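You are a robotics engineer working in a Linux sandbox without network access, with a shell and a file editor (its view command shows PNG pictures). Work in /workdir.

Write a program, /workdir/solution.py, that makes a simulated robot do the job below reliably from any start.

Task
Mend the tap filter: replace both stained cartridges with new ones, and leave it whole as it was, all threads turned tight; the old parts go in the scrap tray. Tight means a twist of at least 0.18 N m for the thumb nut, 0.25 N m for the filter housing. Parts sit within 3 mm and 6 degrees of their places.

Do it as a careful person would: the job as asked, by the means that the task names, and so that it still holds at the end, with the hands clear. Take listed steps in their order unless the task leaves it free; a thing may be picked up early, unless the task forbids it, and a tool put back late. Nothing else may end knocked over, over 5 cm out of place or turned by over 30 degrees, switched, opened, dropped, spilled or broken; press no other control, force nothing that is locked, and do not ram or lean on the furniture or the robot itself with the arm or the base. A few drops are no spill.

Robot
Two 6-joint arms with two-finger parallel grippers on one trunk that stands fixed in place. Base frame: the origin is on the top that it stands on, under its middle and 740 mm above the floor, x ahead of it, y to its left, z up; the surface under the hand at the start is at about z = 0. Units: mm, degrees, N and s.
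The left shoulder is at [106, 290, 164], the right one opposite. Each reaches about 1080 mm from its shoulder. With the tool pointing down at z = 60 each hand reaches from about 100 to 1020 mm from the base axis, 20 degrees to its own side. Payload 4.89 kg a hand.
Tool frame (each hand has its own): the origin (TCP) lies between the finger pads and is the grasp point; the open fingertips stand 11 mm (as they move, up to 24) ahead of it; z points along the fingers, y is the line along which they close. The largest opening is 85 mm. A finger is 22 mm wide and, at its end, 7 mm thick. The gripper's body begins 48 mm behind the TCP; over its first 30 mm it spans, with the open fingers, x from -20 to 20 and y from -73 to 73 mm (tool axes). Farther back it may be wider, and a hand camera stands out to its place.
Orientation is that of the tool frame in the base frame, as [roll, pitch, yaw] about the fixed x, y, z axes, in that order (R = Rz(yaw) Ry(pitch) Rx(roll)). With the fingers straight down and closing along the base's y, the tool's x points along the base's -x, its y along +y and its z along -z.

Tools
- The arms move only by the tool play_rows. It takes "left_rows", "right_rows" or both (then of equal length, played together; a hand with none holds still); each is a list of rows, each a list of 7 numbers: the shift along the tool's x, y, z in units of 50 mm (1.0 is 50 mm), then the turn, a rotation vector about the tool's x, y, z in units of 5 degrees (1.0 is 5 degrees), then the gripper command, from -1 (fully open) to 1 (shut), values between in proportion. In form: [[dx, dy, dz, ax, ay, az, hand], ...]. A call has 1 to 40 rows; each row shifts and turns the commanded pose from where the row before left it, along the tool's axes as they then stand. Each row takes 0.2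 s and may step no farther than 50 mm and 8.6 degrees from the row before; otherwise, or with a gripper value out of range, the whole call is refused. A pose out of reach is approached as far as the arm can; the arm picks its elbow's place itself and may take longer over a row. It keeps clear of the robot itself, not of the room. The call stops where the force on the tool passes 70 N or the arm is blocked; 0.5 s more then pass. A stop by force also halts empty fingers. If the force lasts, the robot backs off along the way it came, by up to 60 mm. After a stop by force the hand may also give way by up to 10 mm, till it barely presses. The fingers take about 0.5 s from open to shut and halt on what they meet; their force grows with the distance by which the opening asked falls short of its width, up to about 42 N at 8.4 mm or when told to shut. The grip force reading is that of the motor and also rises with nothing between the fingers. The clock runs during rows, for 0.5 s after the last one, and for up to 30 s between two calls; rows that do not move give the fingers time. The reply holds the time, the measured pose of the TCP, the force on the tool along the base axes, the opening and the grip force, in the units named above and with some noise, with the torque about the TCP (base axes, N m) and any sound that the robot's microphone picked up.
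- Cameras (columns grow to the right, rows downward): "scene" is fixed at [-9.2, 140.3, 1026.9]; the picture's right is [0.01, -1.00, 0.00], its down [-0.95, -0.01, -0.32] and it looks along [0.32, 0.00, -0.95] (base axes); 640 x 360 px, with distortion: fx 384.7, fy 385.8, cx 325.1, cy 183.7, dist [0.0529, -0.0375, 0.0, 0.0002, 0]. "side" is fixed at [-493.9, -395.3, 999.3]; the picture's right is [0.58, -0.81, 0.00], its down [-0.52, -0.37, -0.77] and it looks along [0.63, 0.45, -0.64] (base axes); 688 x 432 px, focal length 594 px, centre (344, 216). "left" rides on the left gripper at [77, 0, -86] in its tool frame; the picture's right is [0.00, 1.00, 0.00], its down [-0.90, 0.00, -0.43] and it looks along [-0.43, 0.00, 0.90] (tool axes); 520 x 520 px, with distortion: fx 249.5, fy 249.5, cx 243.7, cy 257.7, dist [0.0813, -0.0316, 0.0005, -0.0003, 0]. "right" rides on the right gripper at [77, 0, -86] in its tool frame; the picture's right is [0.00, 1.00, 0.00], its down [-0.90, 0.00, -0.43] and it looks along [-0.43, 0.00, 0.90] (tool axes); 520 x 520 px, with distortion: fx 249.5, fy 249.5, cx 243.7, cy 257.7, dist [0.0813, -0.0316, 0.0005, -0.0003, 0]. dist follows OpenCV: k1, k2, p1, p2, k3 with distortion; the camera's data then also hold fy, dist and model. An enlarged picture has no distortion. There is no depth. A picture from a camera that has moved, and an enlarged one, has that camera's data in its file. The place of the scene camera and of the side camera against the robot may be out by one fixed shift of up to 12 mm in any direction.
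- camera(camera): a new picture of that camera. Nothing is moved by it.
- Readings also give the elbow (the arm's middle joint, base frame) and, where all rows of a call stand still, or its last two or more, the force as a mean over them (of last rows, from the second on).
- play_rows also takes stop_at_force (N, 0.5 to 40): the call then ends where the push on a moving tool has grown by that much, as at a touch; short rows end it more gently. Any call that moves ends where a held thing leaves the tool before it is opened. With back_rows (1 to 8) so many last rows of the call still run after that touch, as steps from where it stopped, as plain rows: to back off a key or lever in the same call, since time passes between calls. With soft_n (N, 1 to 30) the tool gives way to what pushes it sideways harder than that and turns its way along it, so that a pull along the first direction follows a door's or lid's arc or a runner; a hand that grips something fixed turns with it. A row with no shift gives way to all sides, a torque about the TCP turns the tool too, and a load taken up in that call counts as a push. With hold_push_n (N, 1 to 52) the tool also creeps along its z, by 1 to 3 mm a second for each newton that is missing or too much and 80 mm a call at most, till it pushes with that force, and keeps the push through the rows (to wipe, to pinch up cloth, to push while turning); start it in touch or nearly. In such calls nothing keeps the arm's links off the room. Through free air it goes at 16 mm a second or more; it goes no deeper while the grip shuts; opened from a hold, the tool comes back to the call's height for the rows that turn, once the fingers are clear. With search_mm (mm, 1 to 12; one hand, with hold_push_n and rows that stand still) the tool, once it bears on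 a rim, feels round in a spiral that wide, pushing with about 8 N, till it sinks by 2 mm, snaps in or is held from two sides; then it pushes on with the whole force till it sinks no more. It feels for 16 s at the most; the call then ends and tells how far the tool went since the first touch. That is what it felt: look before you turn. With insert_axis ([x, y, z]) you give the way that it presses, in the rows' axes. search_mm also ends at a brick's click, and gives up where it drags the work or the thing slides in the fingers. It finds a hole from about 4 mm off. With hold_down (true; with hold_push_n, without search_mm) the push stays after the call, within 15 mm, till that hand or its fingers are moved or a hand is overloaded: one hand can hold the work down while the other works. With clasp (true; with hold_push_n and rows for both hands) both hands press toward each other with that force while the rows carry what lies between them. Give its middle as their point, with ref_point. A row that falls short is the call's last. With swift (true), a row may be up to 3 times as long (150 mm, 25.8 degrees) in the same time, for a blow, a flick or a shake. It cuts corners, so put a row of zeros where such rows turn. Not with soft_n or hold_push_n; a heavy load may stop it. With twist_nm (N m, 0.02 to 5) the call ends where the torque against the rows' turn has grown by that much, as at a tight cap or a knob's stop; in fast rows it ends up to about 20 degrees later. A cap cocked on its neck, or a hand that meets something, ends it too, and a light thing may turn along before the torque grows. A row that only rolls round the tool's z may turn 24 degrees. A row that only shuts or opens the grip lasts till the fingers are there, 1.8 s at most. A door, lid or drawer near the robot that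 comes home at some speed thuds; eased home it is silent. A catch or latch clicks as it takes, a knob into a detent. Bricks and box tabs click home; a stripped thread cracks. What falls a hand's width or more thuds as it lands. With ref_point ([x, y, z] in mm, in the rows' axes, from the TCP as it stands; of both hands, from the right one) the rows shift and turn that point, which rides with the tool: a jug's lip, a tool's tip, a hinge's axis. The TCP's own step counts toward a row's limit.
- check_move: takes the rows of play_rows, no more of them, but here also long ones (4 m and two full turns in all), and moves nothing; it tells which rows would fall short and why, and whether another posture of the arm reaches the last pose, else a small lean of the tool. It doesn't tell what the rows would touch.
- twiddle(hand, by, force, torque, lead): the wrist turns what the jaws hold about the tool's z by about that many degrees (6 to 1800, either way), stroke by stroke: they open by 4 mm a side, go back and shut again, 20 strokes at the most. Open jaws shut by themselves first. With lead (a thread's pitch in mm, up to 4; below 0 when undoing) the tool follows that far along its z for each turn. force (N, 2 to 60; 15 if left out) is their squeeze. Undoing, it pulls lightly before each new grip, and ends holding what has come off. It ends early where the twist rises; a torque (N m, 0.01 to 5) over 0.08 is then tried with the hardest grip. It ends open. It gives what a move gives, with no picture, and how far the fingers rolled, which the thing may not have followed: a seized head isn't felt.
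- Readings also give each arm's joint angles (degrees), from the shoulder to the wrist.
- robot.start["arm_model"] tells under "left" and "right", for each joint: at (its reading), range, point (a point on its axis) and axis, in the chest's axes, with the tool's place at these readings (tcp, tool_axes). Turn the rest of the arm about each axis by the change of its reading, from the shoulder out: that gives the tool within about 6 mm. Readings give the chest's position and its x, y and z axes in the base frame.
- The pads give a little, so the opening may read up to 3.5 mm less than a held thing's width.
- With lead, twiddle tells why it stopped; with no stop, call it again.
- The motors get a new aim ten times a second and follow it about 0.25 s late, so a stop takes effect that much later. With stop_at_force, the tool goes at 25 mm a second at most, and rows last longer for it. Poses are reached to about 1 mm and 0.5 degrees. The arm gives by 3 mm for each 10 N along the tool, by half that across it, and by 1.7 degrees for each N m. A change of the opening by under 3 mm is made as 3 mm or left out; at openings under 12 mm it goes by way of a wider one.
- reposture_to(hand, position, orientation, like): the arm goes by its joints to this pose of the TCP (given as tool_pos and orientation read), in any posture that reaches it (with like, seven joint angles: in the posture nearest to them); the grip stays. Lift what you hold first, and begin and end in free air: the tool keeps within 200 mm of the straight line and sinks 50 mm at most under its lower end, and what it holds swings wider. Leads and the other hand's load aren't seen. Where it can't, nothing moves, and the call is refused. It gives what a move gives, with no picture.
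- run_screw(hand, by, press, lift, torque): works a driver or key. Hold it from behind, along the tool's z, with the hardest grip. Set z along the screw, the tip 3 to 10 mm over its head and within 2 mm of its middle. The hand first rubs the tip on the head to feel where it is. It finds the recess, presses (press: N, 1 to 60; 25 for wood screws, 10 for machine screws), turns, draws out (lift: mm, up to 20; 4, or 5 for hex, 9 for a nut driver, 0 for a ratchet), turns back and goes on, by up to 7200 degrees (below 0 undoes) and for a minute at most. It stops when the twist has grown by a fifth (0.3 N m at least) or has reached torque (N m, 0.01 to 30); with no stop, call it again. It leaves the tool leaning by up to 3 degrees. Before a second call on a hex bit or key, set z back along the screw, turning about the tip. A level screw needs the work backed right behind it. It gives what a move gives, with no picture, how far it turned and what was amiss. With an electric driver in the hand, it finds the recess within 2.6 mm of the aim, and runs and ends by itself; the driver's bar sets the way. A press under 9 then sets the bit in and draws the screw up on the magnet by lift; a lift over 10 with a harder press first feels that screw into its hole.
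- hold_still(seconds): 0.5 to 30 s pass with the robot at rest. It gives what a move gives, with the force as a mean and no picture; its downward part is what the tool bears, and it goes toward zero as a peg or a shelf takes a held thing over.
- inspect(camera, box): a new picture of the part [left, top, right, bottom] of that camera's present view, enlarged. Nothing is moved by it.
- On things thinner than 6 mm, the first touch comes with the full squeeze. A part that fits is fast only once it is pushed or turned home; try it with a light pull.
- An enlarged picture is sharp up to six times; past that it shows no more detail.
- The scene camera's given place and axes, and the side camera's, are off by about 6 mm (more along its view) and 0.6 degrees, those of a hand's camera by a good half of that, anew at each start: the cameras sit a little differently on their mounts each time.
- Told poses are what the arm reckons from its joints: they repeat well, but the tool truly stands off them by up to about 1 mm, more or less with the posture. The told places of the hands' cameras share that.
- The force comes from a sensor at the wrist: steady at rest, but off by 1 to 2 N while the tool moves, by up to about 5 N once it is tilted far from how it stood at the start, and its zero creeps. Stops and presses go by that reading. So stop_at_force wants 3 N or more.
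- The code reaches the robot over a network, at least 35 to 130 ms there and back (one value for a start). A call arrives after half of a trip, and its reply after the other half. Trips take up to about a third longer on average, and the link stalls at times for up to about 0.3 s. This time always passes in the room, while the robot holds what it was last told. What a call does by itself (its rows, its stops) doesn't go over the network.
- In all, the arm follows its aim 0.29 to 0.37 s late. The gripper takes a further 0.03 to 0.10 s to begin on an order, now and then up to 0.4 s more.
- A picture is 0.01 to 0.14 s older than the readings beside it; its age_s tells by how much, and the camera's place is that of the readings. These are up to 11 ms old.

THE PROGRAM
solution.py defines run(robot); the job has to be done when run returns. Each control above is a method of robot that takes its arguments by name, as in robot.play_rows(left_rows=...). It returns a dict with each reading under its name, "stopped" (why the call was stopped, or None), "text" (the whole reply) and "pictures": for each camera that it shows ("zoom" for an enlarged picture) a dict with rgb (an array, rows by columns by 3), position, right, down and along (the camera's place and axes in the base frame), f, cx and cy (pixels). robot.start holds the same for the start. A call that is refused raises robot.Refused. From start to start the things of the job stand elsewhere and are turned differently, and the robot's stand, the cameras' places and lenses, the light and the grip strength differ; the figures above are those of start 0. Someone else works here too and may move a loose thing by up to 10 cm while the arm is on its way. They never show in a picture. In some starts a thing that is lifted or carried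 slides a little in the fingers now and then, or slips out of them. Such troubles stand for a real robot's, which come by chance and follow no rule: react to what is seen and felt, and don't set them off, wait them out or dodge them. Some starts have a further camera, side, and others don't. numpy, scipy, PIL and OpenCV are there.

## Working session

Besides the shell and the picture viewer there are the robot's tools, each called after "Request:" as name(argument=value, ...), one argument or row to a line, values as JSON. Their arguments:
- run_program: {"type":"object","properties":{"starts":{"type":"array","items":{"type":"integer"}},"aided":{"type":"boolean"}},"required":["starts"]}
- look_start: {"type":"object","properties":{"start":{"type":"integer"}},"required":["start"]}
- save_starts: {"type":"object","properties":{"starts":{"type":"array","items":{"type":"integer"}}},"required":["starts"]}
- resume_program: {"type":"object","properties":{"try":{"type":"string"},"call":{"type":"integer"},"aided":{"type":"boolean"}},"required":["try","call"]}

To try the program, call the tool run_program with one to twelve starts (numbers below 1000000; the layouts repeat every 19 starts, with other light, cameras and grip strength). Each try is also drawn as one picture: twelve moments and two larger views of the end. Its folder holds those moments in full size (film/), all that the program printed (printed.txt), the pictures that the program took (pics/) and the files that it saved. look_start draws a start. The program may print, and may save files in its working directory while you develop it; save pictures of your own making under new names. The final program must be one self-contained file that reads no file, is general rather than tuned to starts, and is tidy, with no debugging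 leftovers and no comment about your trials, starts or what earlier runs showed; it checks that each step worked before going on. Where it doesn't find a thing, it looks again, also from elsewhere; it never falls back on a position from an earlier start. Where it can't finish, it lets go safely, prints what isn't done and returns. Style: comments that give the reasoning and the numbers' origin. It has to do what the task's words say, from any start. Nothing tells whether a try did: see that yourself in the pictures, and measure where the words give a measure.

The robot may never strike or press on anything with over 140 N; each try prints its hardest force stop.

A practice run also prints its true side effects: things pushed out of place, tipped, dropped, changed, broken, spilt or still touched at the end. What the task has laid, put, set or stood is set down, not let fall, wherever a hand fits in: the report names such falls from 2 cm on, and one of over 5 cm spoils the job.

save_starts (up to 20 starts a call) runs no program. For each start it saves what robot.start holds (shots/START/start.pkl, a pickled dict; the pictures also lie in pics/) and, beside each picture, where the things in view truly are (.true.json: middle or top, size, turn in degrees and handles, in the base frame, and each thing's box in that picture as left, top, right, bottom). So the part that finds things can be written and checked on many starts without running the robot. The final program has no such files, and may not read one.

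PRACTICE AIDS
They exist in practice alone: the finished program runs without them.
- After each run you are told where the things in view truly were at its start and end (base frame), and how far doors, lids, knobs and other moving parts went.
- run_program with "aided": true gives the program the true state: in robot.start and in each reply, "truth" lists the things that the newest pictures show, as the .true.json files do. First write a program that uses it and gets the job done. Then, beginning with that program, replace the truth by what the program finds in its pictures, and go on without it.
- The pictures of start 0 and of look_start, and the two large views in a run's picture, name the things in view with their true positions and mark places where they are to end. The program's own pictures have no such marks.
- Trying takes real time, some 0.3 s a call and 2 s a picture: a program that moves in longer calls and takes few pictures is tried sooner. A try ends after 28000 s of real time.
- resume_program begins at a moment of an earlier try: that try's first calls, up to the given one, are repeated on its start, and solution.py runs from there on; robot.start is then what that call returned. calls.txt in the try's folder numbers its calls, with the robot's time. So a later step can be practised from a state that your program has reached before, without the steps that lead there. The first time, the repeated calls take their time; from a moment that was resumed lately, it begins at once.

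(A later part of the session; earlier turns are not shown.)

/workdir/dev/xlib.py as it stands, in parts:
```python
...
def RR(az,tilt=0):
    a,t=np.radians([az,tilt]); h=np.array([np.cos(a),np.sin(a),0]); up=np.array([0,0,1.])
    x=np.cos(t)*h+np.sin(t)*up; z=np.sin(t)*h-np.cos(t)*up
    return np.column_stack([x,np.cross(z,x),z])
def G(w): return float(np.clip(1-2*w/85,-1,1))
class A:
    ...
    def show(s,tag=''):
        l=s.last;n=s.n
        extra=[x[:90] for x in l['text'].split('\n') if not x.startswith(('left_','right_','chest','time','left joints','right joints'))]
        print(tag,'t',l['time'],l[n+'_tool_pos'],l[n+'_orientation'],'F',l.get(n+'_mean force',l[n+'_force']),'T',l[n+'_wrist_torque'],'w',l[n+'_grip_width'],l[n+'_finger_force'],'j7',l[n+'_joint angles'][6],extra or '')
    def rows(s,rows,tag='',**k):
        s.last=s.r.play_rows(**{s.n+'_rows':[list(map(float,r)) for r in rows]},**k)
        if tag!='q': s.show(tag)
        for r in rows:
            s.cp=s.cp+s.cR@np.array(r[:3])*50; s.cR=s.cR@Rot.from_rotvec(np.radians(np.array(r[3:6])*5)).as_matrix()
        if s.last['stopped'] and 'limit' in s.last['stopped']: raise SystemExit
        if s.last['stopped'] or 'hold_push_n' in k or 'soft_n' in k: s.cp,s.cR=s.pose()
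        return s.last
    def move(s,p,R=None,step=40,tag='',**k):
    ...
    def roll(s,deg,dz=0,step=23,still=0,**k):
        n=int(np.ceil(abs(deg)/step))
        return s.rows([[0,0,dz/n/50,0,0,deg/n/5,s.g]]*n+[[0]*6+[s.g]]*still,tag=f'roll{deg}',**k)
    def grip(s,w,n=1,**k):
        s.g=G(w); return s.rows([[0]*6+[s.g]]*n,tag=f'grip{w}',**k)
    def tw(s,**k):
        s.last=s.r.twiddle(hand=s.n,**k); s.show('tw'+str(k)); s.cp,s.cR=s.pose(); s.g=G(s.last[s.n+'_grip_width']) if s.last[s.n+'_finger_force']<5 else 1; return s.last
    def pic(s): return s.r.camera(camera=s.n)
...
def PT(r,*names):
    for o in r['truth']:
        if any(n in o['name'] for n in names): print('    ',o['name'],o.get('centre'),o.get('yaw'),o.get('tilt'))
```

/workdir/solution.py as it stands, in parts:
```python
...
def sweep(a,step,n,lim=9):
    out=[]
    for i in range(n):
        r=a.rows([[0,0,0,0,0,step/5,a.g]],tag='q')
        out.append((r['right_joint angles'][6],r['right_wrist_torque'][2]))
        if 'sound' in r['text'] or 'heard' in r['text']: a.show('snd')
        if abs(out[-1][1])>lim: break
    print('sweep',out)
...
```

Request:
run_program(
  starts=[0],
  aided=true,
)

```text
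start 0: the program ran to its end; ended at 226 s after 153 calls; force stops 0; side effects: wf nut is still touched; picture: runs/006_start0/film.png
truly, at the start (base frame, mm): sediment cartridge middle [113.0, 87.0, 8.0], turned 104.0 degrees; carbon cartridge middle [219.0, 102.0, 75.0], turned -94.0 degrees; sediment cartridge middle [135.0, -195.0, 8.0], turned 90.0 degrees; resin cartridge middle [219.0, 102.0, 109.0], turned -94.0 degrees; filter housing middle [219.0, 102.0, 92.0], turned -94.0 degrees; stained cartridge middle [219.0, 102.0, 58.0], turned -94.0 degrees; stained cartridge middle [219.0, 102.0, 92.0], turned -94.0 degrees; scrap top [314.0, -93.0, 4.0], turned 61.0 degrees; leaflet middle [567.0, 207.0, 132.0], turned -100.0 degrees; scrap tray middle [314.0, -93.0, 14.0], turned 61.0 degrees
truly, at the end (base frame, mm): bowl seal middle [219.0, 102.0, 38.0], turned -94.0 degrees; sediment cartridge middle [113.0, 87.0, 8.0], turned 104.0 degrees; carbon cartridge middle [219.0, 102.0, 75.0], turned -94.0 degrees; sediment cartridge middle [135.0, -195.0, 8.0], turned 90.0 degrees; resin cartridge middle [219.0, 102.0, 109.0], turned -94.0 degrees; thumb nut middle [219.0, 102.0, 149.0], turned -16.0 degrees; filter housing middle [329.0, 40.0, 52.0], turned -52.0 degrees; stained cartridge middle [219.0, 102.0, 58.0], turned -94.0 degrees; stained cartridge middle [219.0, 102.0, 92.0], turned -94.0 degrees; scrap top [314.0, -93.0, 4.0], turned 61.0 degrees; scrap tray middle [314.0, -93.0, 14.0], turned 61.0 degrees; leaflet middle [567.0, 207.0, 132.0], turned -100.0 degrees
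5, 104.9] [-179.9, 0.0, -120.0] F [0.01, -0.44, 0.43] T [0.07, 0.01, 0.01] w 79.9 0.0 j7 -15.0 
[330.  40. 200.] t 101.3 [330.3, 40.0, 200.1] [-179.9, 0.0, -120.0] F [-0.08, -0.27, 0.6] T [-0.03, 0.0, -0.02] w 79.9 0.0 j7 -15.0 
[219. 102. 200.] t 103.3 [219.3, 101.8, 200.1] [-179.9, 0.0, -120.0] F [0.12, 0.35, 0.1] T [0.06, 0.12, 0.0] w 79.9 0.1 j7 -1.2 
grip42 t 104.6 [219.3, 101.7, 200.1] [-179.9, 0.0, -120.0] F [0.95, -0.06, -0.06] T [0.04, 0.11, -0.01] w 42.1 0.0 j7 -1.2 
[219. 102. 146.] t 106.2 [219.3, 102.3, 146.2] [-179.9, 0.0, -120.0] F [0.36, 0.54, 0.25] T [-0.03, 0.02, 0.02] w 42.1 0.1 j7 -1.2 
roll160 t 108.4 [219.4, 102.2, 146.1] [-179.7, 0.1, 80.1] F [-0.1, 0.5, 0.8] T [-0.06, -0.01, 0.01] w 42.1 0.0 j7 158.6 
grip0 t 109.9 [218.9, 102.3, 146.2] [-179.9, 0.1, 79.9] F [-0.37, -0.22, 1.02] T [0.14, 0.19, -0.19] w 29.7 41.8 j7 158.9 
sweep [(158.7, -0.22), (158.3, -0.17), (157.5, -0.15), (157.1, -0.21), (156.8, -0.15), (156.2, -0.09)]
sweep [(153.2, -0.08), (150.1, -0.07), (147.0, -0.06), (143.9, -0.07), (140.9, -0.05), (138.0, -0.08), (135.1, -0.07), (132.1, -0.07)]
sweep [(133.2, 0.08), (134.6, 0.08), (136.2, 0.07), (137.7, 0.07), (139.1, 0.06), (140.7, 0.09), (142.2, 0.1), (143.5, 0.09), (145.1, 0.1), (146.6, 0.12), (148.0, 0.13), (149.5, 0.03), (151.3, 0.09), (152.7, 0.07), (154.3, -0.04), (155.6, 0.18), (157.0, 0.11), (158.3, 0.16), (159.9, 0.22), (161.5, 0.14), (162.7, 0.18), (164.4, 0.27), (165.6, 0.25), (167.1, 0.33)]
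pull t 153.9 [219.1, 102.1, 147.3] [-179.8, 0.0, 30.8] F [0.34, 1.32, -4.42] T [-0.04, -0.07, 0.01] w 29.2 39.2 j7 -152.0 
pull t 166.5 [219.1, 102.0, 149.4] [-179.8, 0.3, 31.0] F [-0.25, 0.01, -2.5] T [0.06, 0.05, 0.02] w 30.0 41.8 j7 -152.4 
pull t 178.1 [219.2, 102.0, 149.9] [-179.7, 0.0, 30.8] F [0.69, 0.7, -5.29] T [0.0, 0.03, -0.01] w 29.7 42.4 j7 -152.1 
pull t 189.8 [219.3, 102.1, 151.2] [-179.8, 0.0, 31.1] F [0.56, 0.98, -4.7] T [-0.04, 0.04, -0.01] w 29.2 42.2 j7 -152.4 
pull t 201.4 [219.2, 102.3, 152.8] [179.9, 0.0, 30.8] F [0.25, 1.22, -4.68] T [-0.09, -0.09, -0.03] w 30.0 41.8 j7 -151.9 
pull t 213.0 [219.3, 102.3, 154.0] [-179.9, 0.0, 31.0] F [-0.2, 1.23, -5.22] T [-0.05, -0.05, -0.03] w 29.7 41.9 j7 -152.2 
pull t 224.8 [219.6, 102.0, 157.4] [-179.8, -0.1, 31.0] F [-0.06, -0.09, -0.23] T [-0.01, -0.01, 0.0] w 29.2 42.0 j7 -152.3 
[219. 102. 170.] t 226.4 [219.3, 101.9, 172.1] [-179.8, -0.1, 31.0] F [0.0, -0.35, -0.06] T [0.08, 0.02, -0.03] w 29.2 41.5 j7 -152.3 
     thumb nut [219.0, 102.0, 149.0] -16.0 0
```

```bash
cd /workdir; d=$(ls -d runs/* | tail -1); echo $d; grep -v -E '^(left_|right_|chest)' $d/printed.txt | head -36; tail -3 $d/calls.txt
```

```text
runs/006_start0
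[219. 102. 300.] t 3.4 [218.7, 102.2, 299.9] [180.0, -0.2, -120.0] F [-0.14, 0.69, 0.1] T [-0.05, 0.03, 0.0] w 85.3 0.1 j7 -1.1 
(0, 0, 50) right hand would fall short: row 1 (row 1: the arm would meet the robot's body; short by 73.0 mm and 0.0 degrees; no clear posture reaches the last pose from here)
(0, 0, 200) right hand would fall short: row 1 (row 1: the arm would meet the robot's body; short by 23.0 mm and 0.0 degrees; no clear posture reaches the last pose from here)
(-50, 0, 300) right hand would fall short: row 1 (row 1: the arm would meet the robot's body; short by 42.0 mm and 0.0 degrees; no clear posture reaches the last pose from here)
(86, 11, 25) right hand would fall short: row 1 (row 1: the arm would meet the robot's body; short by 17.0 mm and 0.0 degrees; no clear posture reaches the last pose from here)
(60, 0, 25) right hand would fall short: row 1 (row 1: the arm would meet the robot's body; short by 43.0 mm and 0.0 degrees; no clear posture reaches the last pose from here)
(100, -250, 25) right hand would fall short: row 1 (row 1: the arm would meet the robot's body; short by 62.0 mm and 0.0 degrees; no clear posture reaches the last pose from here; it does with the tool turned by [-29.0, -8.0, 0.0] degrees about the base axes)
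(100, 280, 100) right hand would fall short: row 1 (row 1: the arm would meet the other arm; short by 183.0 mm and 0.0 degrees; no clear posture reaches the last pose from here)
(500, 430, 330) right hand would fall short: row 1 (row 1: the arm would meet the other arm; short by 151.0 mm and 0.0 degrees; no clear posture reaches the last pose from here)
(300, 0, -50) every row is in reach
grip70 t 5.1 [218.9, 102.1, 299.9] [180.0, -0.2, -120.1] F [0.49, 0.29, 0.05] T [-0.04, 0.05, 0.0] w 70.5 0.0 j7 -1.1 
[219. 102. 146.] t 7.0 [219.0, 101.7, 146.1] [180.0, -0.2, -120.1] F [0.62, 0.52, 0.13] T [-0.01, 0.04, 0.02] w 70.5 0.0 j7 -1.1 
roll160 t 9.3 [219.0, 101.7, 145.9] [-179.9, 0.2, 80.0] F [0.2, 0.3, 0.0] T [-0.03, 0.02, 0.01] w 70.5 0.0 j7 158.8 
grip0 t 10.9 [219.0, 101.8, 146.1] [-179.9, 0.1, 80.0] F [0.01, 0.41, 0.81] T [-0.06, -0.73, -0.18] w 56.7 41.1 j7 158.9 
sweep [(158.4, -0.03), (157.9, 0.05), (157.4, -0.05), (156.9, 0.04), (156.4, -0.04), (155.9, -0.03)]
sweep [(152.8, 0.02), (149.7, -0.04), (146.9, -0.04), (143.8, -0.04), (141.1, -0.04), (137.9, 0.01), (134.9, -0.04), (131.8, -0.05)]
sweep [(133.2, 0.04), (134.7, 0.04), (136.1, 0.05), (137.6, 0.04), (139.1, 0.02), (140.6, 0.01), (142.1, 0.04), (143.5, 0.02), (145.1, 0.04), (146.6, -0.04), (148.1, -0.02), (149.7, 0.0), (151.3, -0.04), (152.8, 0.03), (154.3, 0.01), (155.8, 0.03), (157.4, -0.05), (158.8, 0.01), (160.0, 0.2), (161.4, -0.08), (162.3, 0.42)]
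pull t 51.4 [218.9, 101.9, 147.3] [180.0, 0.2, 35.7] F [0.32, 0.87, -3.68] T [0.12, 0.26, -0.05] w 56.4 41.0 j7 -156.8 
pull t 63.8 [218.9, 102.0, 149.0] [180.0, 0.1, 35.3] F [0.53, 0.5, -2.19] T [0.03, 0.06, -0.02] w 56.4 41.7 j7 -156.5 
pull t 75.4 [218.8, 102.1, 151.0] [179.7, 0.0, 35.7] F [0.06, 1.4, -2.16] T [-0.29, -0.08, 0.0] w 56.7 41.8 j7 -156.7 
pull t 87.8 [219.1, 101.9, 152.8] [180.0, 0.1, 35.4] F [0.11, -0.14, -0.5] T [0.03, 0.01, 0.01] w 56.7 41.9 j7 -156.6 
     filter housing [219.0, 102.0, 100.0] 104.0 0
[219. 102. 260.] t 90.2 [219.1, 101.9, 258.7] [180.0, 0.1, 35.4] F [0.12, 0.15, -0.7] T [-0.05, 0.05, -0.02] w 56.7 41.6 j7 -156.6 
roll160 t 92.5 [219.1, 101.8, 258.8] [-179.9, 0.1, -124.4] F [0.3, 0.2, -0.8] T [-0.02, 0.04, -0.01] w 56.7 41.5 j7 3.3 
[330.  40. 260.] t 94.4 [330.4, 39.2, 258.8] [-179.9, 0.0, -119.9] F [0.22, -0.01, -0.13] T [-0.07, 0.0, 0.0] w 56.7 42.0 j7 -15.0 
[330.  40. 115.] t 96.4 [329.7, 39.8, 114.1] [-179.9, 0.1, -120.0] F [0.33, 0.46, -0.96] T [-0.01, -0.03, 0.01] w 56.7 41.6 j7 -15.0 
[330.  40. 100.] t 98.4 [329.6, 39.5, 105.0] [-179.9, 0.0, -120.0] F [0.1, -0.4, 0.8] T [0.05, 0.03, 0.01] w 56.7 41.8 j7 -15.0 ['stopped in row 7 (right hand): the force on the tool changed by as much as was asked; the ']
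grip80 t 99.5 [329.6, 39.5, 104.9] [-179.9, 0.0, -120.0] F [0.01, -0.44, 0.43] T [0.07, 0.01, 0.01] w 79.9 0.0 j7 -15.0 
[330.  40. 200.] t 101.3 [330.3, 40.0, 200.1] [-179.9, 0.0, -120.0] F [-0.08, -0.27, 0.6] T [-0.03, 0.0, -0.02] w 79.9 0.0 j7 -15.0 
[219. 102. 200.] t 103.3 [219.3, 101.8, 200.1] [-179.9, 0.0, -120.0] F [0.12, 0.35, 0.1] T [0.06, 0.12, 0.0] w 79.9 0.1 j7 -1.2 
grip42 t 104.6 [219.3, 101.7, 200.1] [-179.9, 0.0, -120.0] F [0.95, -0.06, -0.06] T [0.04, 0.11, -0.01] w 42.1 0.0 j7 -1.2 
[219. 102. 146.] t 106.2 [219.3, 102.3, 146.2] [-179.9, 0.0, -120.0] F [0.36, 0.54, 0.25] T [-0.03, 0.02, 0.02] w 42.1 0.1 j7 -1.2 
roll160 t 108.4 [219.4, 102.2, 146.1] [-179.7, 0.1, 80.1] F [-0.1, 0.5, 0.8] T [-0.06, -0.01, 0.01] w 42.1 0.0 j7 158.6 
grip0 t 109.9 [218.9, 102.3, 146.2] [-179.9, 0.1, 79.9] F [-0.37, -0.22, 1.02] T [0.14, 0.19, -0.19] w 29.7 41.8 j7 158.9 
sweep [(158.7, -0.22), (158.3, -0.17), (157.5, -0.15), (157.1, -0.21), (156.8, -0.15), (156.2, -0.09)]
sweep [(153.2, -0.08), (150.1, -0.07), (147.0, -0.06), (143.9, -0.07), (140.9, -0.05), (138.0, -0.08), (135.1, -0.07), (132.1, -0.07)]
151 224.8 s play_rows
152 226.4 s play_rows
153 226.5 s camera
```

```bash
cd /workdir; python3 - <<'E'
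s=open('dev/e1.py').read()
s=s[:s.index('def run')]
open('dev/e0.py','w').write(s)
E
cat > dev/e1.py <<'E'
def doup(a,pitch,n,w):
    for i in range(n):
        a.g=G(w+10)
        a.rows([[0]*6+[a.g]]*2+[[0,0,0,0,0,-320/14/5,a.g]]*14,tag='q')
        a.g=1; a.rows([[0]*6+[1]]*2,tag='q')
        a.rows([[0,0,pitch*320/360/14/50,0,0,320/14/5,1]]*14+[[0]*6+[1]]*2,tag='stroke')
def run(robot):
    a=A(robot,'right',1)
    x,y,z0=219,102,0
    R=RR(240)
    a.move([x+1,y,160],RR(38))
    a.move([x+1,y,150],step=1,stop_at_force=4); PT(a.pic(),'nut')
    a.roll(60,step=10,still=2,hold_push_n=6)
    a.roll(260,step=15,still=2,hold_push_n=6); PT(a.pic(),'nut')
    a.rows([[0,0,-3.5/50,0,0,0,1]]+[[0]*6+[1]]*3,tag='pull')
    a.rows([[0,0,1.7/50,0,0,0,1]]+[[0]*6+[1]]*3,tag='back')
    doup(a,1.25,6,30); PT(a.pic(),'nut')
    a.grip(40); a.roll(-160)
    a.tw(by=720,force=30,lead=1.25,torque=0.3); PT(a.pic(),'nut')
    a.grip(0,2); sweep(a,1,12); sweep(a,5,22,2); a.show(); PT(a.pic(),'nut')
    a.grip(75)
    a.move([x,y,200],R)
    a.move([329.3,39.7,200],R)
    a.move([329.3,39.7,104],R); a.grip(0,2)
    a.move([329.3,39.7,260],R)
    a.move([x+1,y,260],R); a.roll(-158)
    a.move([x+1,y,160],step=5,stop_at_force=5)
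    a.move([x+1,y,145],step=1,stop_at_force=4);PT(a.pic(),'housing')
    a.roll(60,step=10,still=2,hold_push_n=6)
    a.roll(260,step=15,still=2,hold_push_n=6); PT(a.pic(),'housing')
    a.rows([[0,0,-3.5/50,0,0,0,1]]+[[0]*6+[1]]*3,tag='pull')
    a.rows([[0,0,1.7/50,0,0,0,1]]+[[0]*6+[1]]*3,tag='back')
    doup(a,2,2,57); PT(a.pic(),'housing')
    a.grip(70); a.roll(-160)
    a.tw(by=720,force=30,lead=2,torque=0.4); PT(a.pic(),'housing')
    a.grip(0,2); sweep(a,0.5,16); sweep(a,2,20,3); a.show(); PT(a.pic(),'housing')
    a.grip(75)
    a.move([x,y,200],R)
E
cat dev/xlib.py dev/e0.py dev/e1.py > solution.py
```

```text
(no output)
```

Request:
resume_program(
  try="runs/006_start0",
  call=152,
  aided=true,
)

```text
start 0: the program ran to its end; ended at 471 s after 134 calls; force stops 0; side effects: none; picture: runs/007_start0/film.png
truly, at the start (base frame, mm): sediment cartridge middle [113.0, 87.0, 8.0], turned 104.0 degrees; carbon cartridge middle [219.0, 102.0, 75.0], turned -94.0 degrees; sediment cartridge middle [135.0, -195.0, 8.0], turned 90.0 degrees; resin cartridge middle [219.0, 102.0, 109.0], turned -94.0 degrees; filter housing middle [219.0, 102.0, 92.0], turned -94.0 degrees; stained cartridge middle [219.0, 102.0, 58.0], turned -94.0 degrees; stained cartridge middle [219.0, 102.0, 92.0], turned -94.0 degrees; scrap top [314.0, -93.0, 4.0], turned 61.0 degrees; leaflet middle [567.0, 207.0, 132.0], turned -100.0 degrees; scrap tray middle [314.0, -93.0, 14.0], turned 61.0 degrees
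truly, at the end (base frame, mm): bowl seal middle [219.0, 102.0, 38.0], turned -94.0 degrees; sediment cartridge middle [113.0, 87.0, 8.0], turned 104.0 degrees; carbon cartridge middle [219.0, 102.0, 75.0], turned -95.0 degrees; sediment cartridge middle [135.0, -195.0, 8.0], turned 90.0 degrees; resin cartridge middle [219.0, 102.0, 109.0], turned -95.0 degrees; filter housing middle [219.0, 102.0, 92.0], turned 97.0 degrees; stained cartridge middle [219.0, 102.0, 58.0], turned -94.0 degrees; stained cartridge middle [219.0, 102.0, 92.0], turned -95.0 degrees; scrap top [314.0, -93.0, 4.0], turned 61.0 degrees; scrap tray middle [314.0, -93.0, 14.0], turned 61.0 degrees; leaflet middle [567.0, 207.0, 132.0], turned -100.0 degrees
housing [219.0, 102.0, 98.0] 106.0 0
roll60 t 378.4 [219.1, 102.4, 150.9] [179.9, 0.3, -21.8] F [-3.66, -0.63, 5.75] T [-0.04, -0.01, 0.04] w 56.7 41.9 j7 -99.5 
roll260 t 383.1 [219.0, 102.0, 149.4] [-180.0, 0.2, 78.2] F [-3.5, -0.67, 5.04] T [0.01, 0.04, 0.04] w 56.7 41.8 j7 160.7 
     filter housing [219.0, 102.0, 96.0] 146.0 0
pull t 384.8 [219.0, 102.0, 149.5] [-180.0, 0.2, 78.2] F [-2.52, 1.24, -3.77] T [0.08, -0.02, 0.04] w 56.7 41.5 j7 160.7 
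back t 386.3 [219.0, 102.0, 149.4] [-180.0, 0.2, 78.2] F [-3.09, 0.26, 0.49] T [0.01, 0.01, 0.03] w 56.7 41.8 j7 160.7 
stroke t 396.5 [219.2, 103.1, 147.7] [180.0, -0.2, 77.9] F [-2.6, 3.65, 0.18] T [-0.13, -0.02, 0.04] w 56.7 41.3 j7 161.0 
stroke t 407.1 [219.2, 102.8, 146.5] [-179.9, -0.2, 78.0] F [-2.54, 2.93, 0.28] T [-0.05, 0.29, -0.05] w 55.9 41.6 j7 160.8 
     filter housing [219.0, 102.0, 93.0] -134.0 0
grip70 t 408.4 [220.3, 101.8, 146.4] [-179.9, -0.2, 78.0] F [-0.67, 0.67, 0.25] T [0.02, 0.02, 0.0] w 70.5 0.0 j7 160.6 
roll-160 t 410.5 [220.2, 101.9, 146.2] [180.0, -0.2, -122.0] F [-0.4, -0.2, -0.1] T [0.05, -0.06, 0.0] w 70.5 0.1 j7 0.8 
tw{'by': 720, 'force': 30, 'lead': 2, 'torque': 0.4} t 426.5 [218.2, 102.2, 145.8] [179.9, -0.1, 170.9] F [-0.42, 0.33, -0.05] T [-0.01, -0.06, 0.0] w 69.9 0.1 j7 68.0 ['fingers rolled: 98.0', 'strokes: 3', 'stopped: the twist at the wrist rose to the torque asked for']
     filter housing [219.0, 102.0, 92.0] 98.0 0
grip0 t 428.6 [218.2, 102.2, 145.9] [179.9, -0.1, 171.0] F [-0.37, 0.26, 0.94] T [-0.19, -0.01, 0.1] w 56.7 41.3 j7 67.8 
sweep [(67.8, 0.23), (67.9, 0.41), (68.2, 0.64), (68.5, 0.65), (68.9, 0.8), (69.4, 0.93), (69.9, 0.94), (70.5, 0.82), (70.9, 0.79), (71.9, 0.62), (72.2, 0.42), (72.5, 0.67), (73.2, 0.74), (73.6, 0.67), (74.0, 0.75), (74.4, 0.92)]
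sweep [(76.4, 0.81), (78.7, 0.75), (80.9, 0.53), (83.1, 0.48), (84.6, 0.59), (85.6, 1.21), (87.2, 1.52), (89.5, 1.32), (91.9, 1.15), (93.9, 1.05), (96.4, 0.96), (98.5, 0.86), (100.5, 0.76), (102.5, 0.69), (105.0, 0.5), (106.5, 0.69), (107.8, 1.17), (109.4, 1.44), (111.8, 1.33), (113.9, 1.16)]
 t 465.6 [218.6, 102.7, 146.2] [179.8, -0.1, 125.0] F [1.4, 2.6, 0.3] T [0.01, -0.02, 1.16] w 56.7 41.5 j7 113.9 
     filter housing [219.0, 102.0, 92.0] 97.0 0
grip75 t 466.9 [218.5, 102.3, 146.0] [179.8, -0.1, 122.9] F [0.2, 0.77, 0.13] T [-0.04, 0.0, -0.01] w 75.6 0.0 j7 116.0 
[219. 102. 200.] t 471.0 [218.4, 101.8, 199.8] [-180.0, 0.2, -119.9] F [-0.23, 0.27, 0.35] T [-0.06, -0.02, -0.02] w 75.6 0.0 j7 -1.2
```

```bash
cd /workdir; d=$(ls -d runs/* | tail -1); echo $d; grep -v -E '^(left_|right_|chest)' $d/printed.txt | head -44; tail -3 $d/calls.txt
```

```text
runs/007_start0
[220. 102. 160.] t 227.8 [219.7, 102.0, 160.1] [179.9, 0.1, 38.2] F [0.16, 0.01, -0.33] T [0.08, 0.03, 0.01] w 29.2 42.0 j7 -159.4 
[220. 102. 150.] t 229.7 [219.4, 102.4, 155.4] [180.0, 0.1, 38.2] F [-0.7, 0.3, 0.2] T [0.05, -0.03, 0.0] w 29.2 42.0 j7 -159.4 ['stopped in row 7 (right hand): the force on the tool changed by as much as was asked; the ']
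     thumb nut [219.0, 102.0, 133.0] -8.0 0
roll60 t 232.2 [219.4, 101.9, 155.2] [179.9, 0.0, -21.9] F [-3.32, -1.23, 5.73] T [0.09, 0.23, 0.03] w 29.2 41.5 j7 -99.3 
roll260 t 236.9 [219.0, 102.6, 154.1] [-179.9, 0.1, 78.1] F [-4.11, 1.29, 6.13] T [0.16, -0.05, 0.03] w 29.2 41.1 j7 160.8 
     thumb nut [219.0, 102.0, 131.0] 32.0 0
pull t 238.6 [219.0, 102.6, 154.1] [-180.0, 0.1, 78.1] F [-3.57, 0.55, -0.73] T [0.04, -0.11, 0.0] w 29.2 41.6 j7 160.8 
back t 240.1 [219.0, 102.6, 154.1] [-179.8, 0.0, 78.1] F [-4.08, 2.96, 3.1] T [0.04, 0.02, 0.0] w 29.2 42.1 j7 160.7 
stroke t 250.0 [219.1, 102.8, 152.0] [-180.0, 0.0, 78.0] F [-2.42, 3.52, -0.08] T [-0.01, -0.1, 0.02] w 29.7 41.6 j7 160.9 
stroke t 259.5 [219.1, 102.8, 151.0] [-179.8, -0.1, 77.9] F [-2.85, 3.3, 2.2] T [-0.11, -0.05, 0.01] w 30.0 41.7 j7 160.9 
stroke t 269.4 [219.2, 102.9, 149.3] [179.9, 0.0, 77.9] F [-2.89, 3.14, 0.08] T [0.09, -0.03, 0.0] w 29.2 42.2 j7 161.1 
stroke t 279.4 [219.0, 102.9, 148.1] [-180.0, 0.0, 77.8] F [-2.95, 2.39, 1.41] T [0.06, 0.02, 0.03] w 29.7 42.3 j7 161.1 
stroke t 289.3 [219.3, 102.7, 146.9] [-179.9, 0.1, 78.0] F [-3.2, 3.49, 2.41] T [0.15, -0.02, 0.0] w 30.0 42.1 j7 160.8 
stroke t 299.3 [219.1, 102.0, 145.0] [-179.8, 0.3, 78.5] F [-3.78, -0.57, 0.54] T [0.0, 0.06, 0.19] w 29.7 41.7 j7 160.3 
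     thumb nut [219.0, 102.0, 125.0] -33.0 0
grip40 t 300.5 [220.2, 102.1, 145.1] [180.0, 0.3, 78.0] F [-1.04, 0.21, 0.13] T [-0.06, -0.06, -0.02] w 40.5 0.0 j7 160.8 
roll-160 t 302.6 [220.2, 102.1, 145.0] [-179.9, 0.0, -122.0] F [0.4, 0.3, 0.5] T [-0.04, 0.05, 0.0] w 40.5 0.0 j7 0.8 
tw{'by': 720, 'force': 30, 'lead': 1.25, 'torque': 0.3} t 315.9 [219.7, 102.7, 145.1] [-179.9, 0.1, -141.9] F [0.02, 0.26, 0.51] T [-0.03, -0.02, 0.0] w 44.3 0.0 j7 20.8 ['fingers rolled: 16.0', 'strokes: 2', 'stopped: the twist at the wrist rose to the torque asked for']
     thumb nut [219.0, 102.0, 125.0] -33.0 0
grip0 t 317.3 [219.7, 102.7, 145.2] [-179.9, 0.1, -141.7] F [-0.09, 0.48, 1.25] T [0.32, 0.16, 0.09] w 29.2 41.5 j7 20.6 
sweep [(20.6, 0.46), (21.4, 0.65), (22.5, 0.63), (23.6, 0.63), (24.6, 0.58), (25.7, 0.58), (26.6, 0.55), (27.8, 0.53), (28.5, 0.53), (29.8, 0.43), (30.6, 0.43), (31.8, 0.45)]
sweep [(36.9, 0.34), (42.4, 0.15), (46.8, 0.42), (51.3, 0.68), (56.6, 0.57), (61.9, 0.45), (67.0, 0.32), (72.2, 0.16), (76.7, 0.39), (81.3, 0.68), (86.8, 0.57), (91.6, 0.46), (96.8, 0.35), (102.2, 0.23), (107.1, 0.4), (111.4, 0.7), (116.8, 0.52), (121.5, 0.47), (127.1, 0.25), (132.3, 0.19), (136.9, 0.39), (141.3, 0.7)]
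 t 350.8 [219.1, 102.4, 144.8] [180.0, 0.1, 97.5] F [-3.6, -0.5, 0.1] T [-0.08, -0.01, 0.7] w 29.2 41.3 j7 141.3 
     thumb nut [219.0, 102.0, 125.0] -34.0 0
grip75 t 352.2 [219.3, 102.4, 144.9] [180.0, 0.1, 96.2] F [-1.13, -0.23, -0.01] T [0.04, -0.09, -0.01] w 74.8 0.1 j7 142.7 
[219. 102. 200.] t 357.0 [219.0, 102.2, 201.2] [180.0, 0.1, -120.1] F [-0.47, 0.3, -0.24] T [-0.04, -0.11, -0.02] w 74.8 0.0 j7 -1.0 
[329.3  39.7 200. ] t 358.9 [329.9, 40.2, 200.9] [-180.0, 0.1, -120.2] F [-0.15, 0.29, -0.06] T [-0.13, -0.11, -0.02] w 74.8 0.0 j7 -14.8 
[329.3  39.7 104. ] t 360.7 [329.6, 39.9, 104.4] [-180.0, 0.1, -120.2] F [0.03, 0.32, -0.1] T [0.01, -0.01, 0.0] w 74.8 0.1 j7 -14.8 
grip0 t 362.1 [329.4, 40.1, 105.0] [-179.9, 0.1, -120.2] F [-0.41, -0.26, 0.23] T [0.07, -0.02, 0.0] w 56.7 41.5 j7 -14.7 
[329.3  39.7 260. ] t 364.0 [329.7, 40.2, 260.9] [-180.0, 0.1, -120.2] F [-0.46, 0.28, -0.3] T [-0.1, 0.01, -0.03] w 56.7 41.6 j7 -14.7 
[220. 102. 260.] t 366.0 [219.9, 102.3, 261.1] [-180.0, 0.1, -120.2] F [-0.5, 0.0, -0.88] T [0.07, 0.07, -0.01] w 56.7 41.6 j7 -1.0 
roll-158 t 368.3 [220.0, 102.4, 260.7] [-180.0, 0.2, 37.8] F [-0.1, 0.1, -0.8] T [0.0, -0.01, 0.0] w 56.7 41.6 j7 -159.0 
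[220. 102. 160.] t 373.2 [220.0, 102.7, 159.8] [-180.0, 0.2, 37.9] F [-0.8, 0.0, -0.3] T [-0.01, -0.11, 0.0] w 56.7 41.7 j7 -159.1 
[220. 102. 145.] t 375.9 [219.1, 102.3, 151.2] [-180.0, 0.3, 37.9] F [-2.8, 0.6, 1.3] T [-0.11, 0.09, 0.0] w 56.7 41.7 j7 -159.1 ['stopped in row 11 (right hand): the force on the tool changed by as much as was asked; the']
     filter housing [219.0, 102.0, 98.0] 106.0 0
roll60 t 378.4 [219.1, 102.4, 150.9] [179.9, 0.3, -21.8] F [-3.66, -0.63, 5.75] T [-0.04, -0.01, 0.04] w 56.7 41.9 j7 -99.5 
roll260 t 383.1 [219.0, 102.0, 149.4] [-180.0, 0.2, 78.2] F [-3.5, -0.67, 5.04] T [0.01, 0.04, 0.04] w 56.7 41.8 j7 160.7 
     filter housing [219.0, 102.0, 96.0] 146.0 0
pull t 384.8 [219.0, 102.0, 149.5] [-180.0, 0.2, 78.2] F [-2.52, 1.24, -3.77] T [0.08, -0.02, 0.04] w 56.7 41.5 j7 160.7 
back t 386.3 [219.0, 102.0, 149.4] [-180.0, 0.2, 78.2] F [-3.09, 0.26, 0.49] T [0.01, 0.01, 0.03] w 56.7 41.8 j7 160.7 
stroke t 396.5 [219.2, 103.1, 147.7] [180.0, -0.2, 77.9] F [-2.6, 3.65, 0.18] T [-0.13, -0.02, 0.04] w 56.7 41.3 j7 161.0 
stroke t 407.1 [219.2, 102.8, 146.5] [-179.9, -0.2, 78.0] F [-2.54, 2.93, 0.28] T [-0.05, 0.29, -0.05] w 55.9 41.6 j7 160.8 
     filter housing [219.0, 102.0, 93.0] -134.0 0
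grip70 t 408.4 [220.3, 101.8, 146.4] [-179.9, -0.2, 78.0] F [-0.67, 0.67, 0.25] T [0.02, 0.02, 0.0] w 70.5 0.0 j7 160.6 
284 465.7 s camera
285 466.9 s play_rows
286 471.0 s play_rows
```

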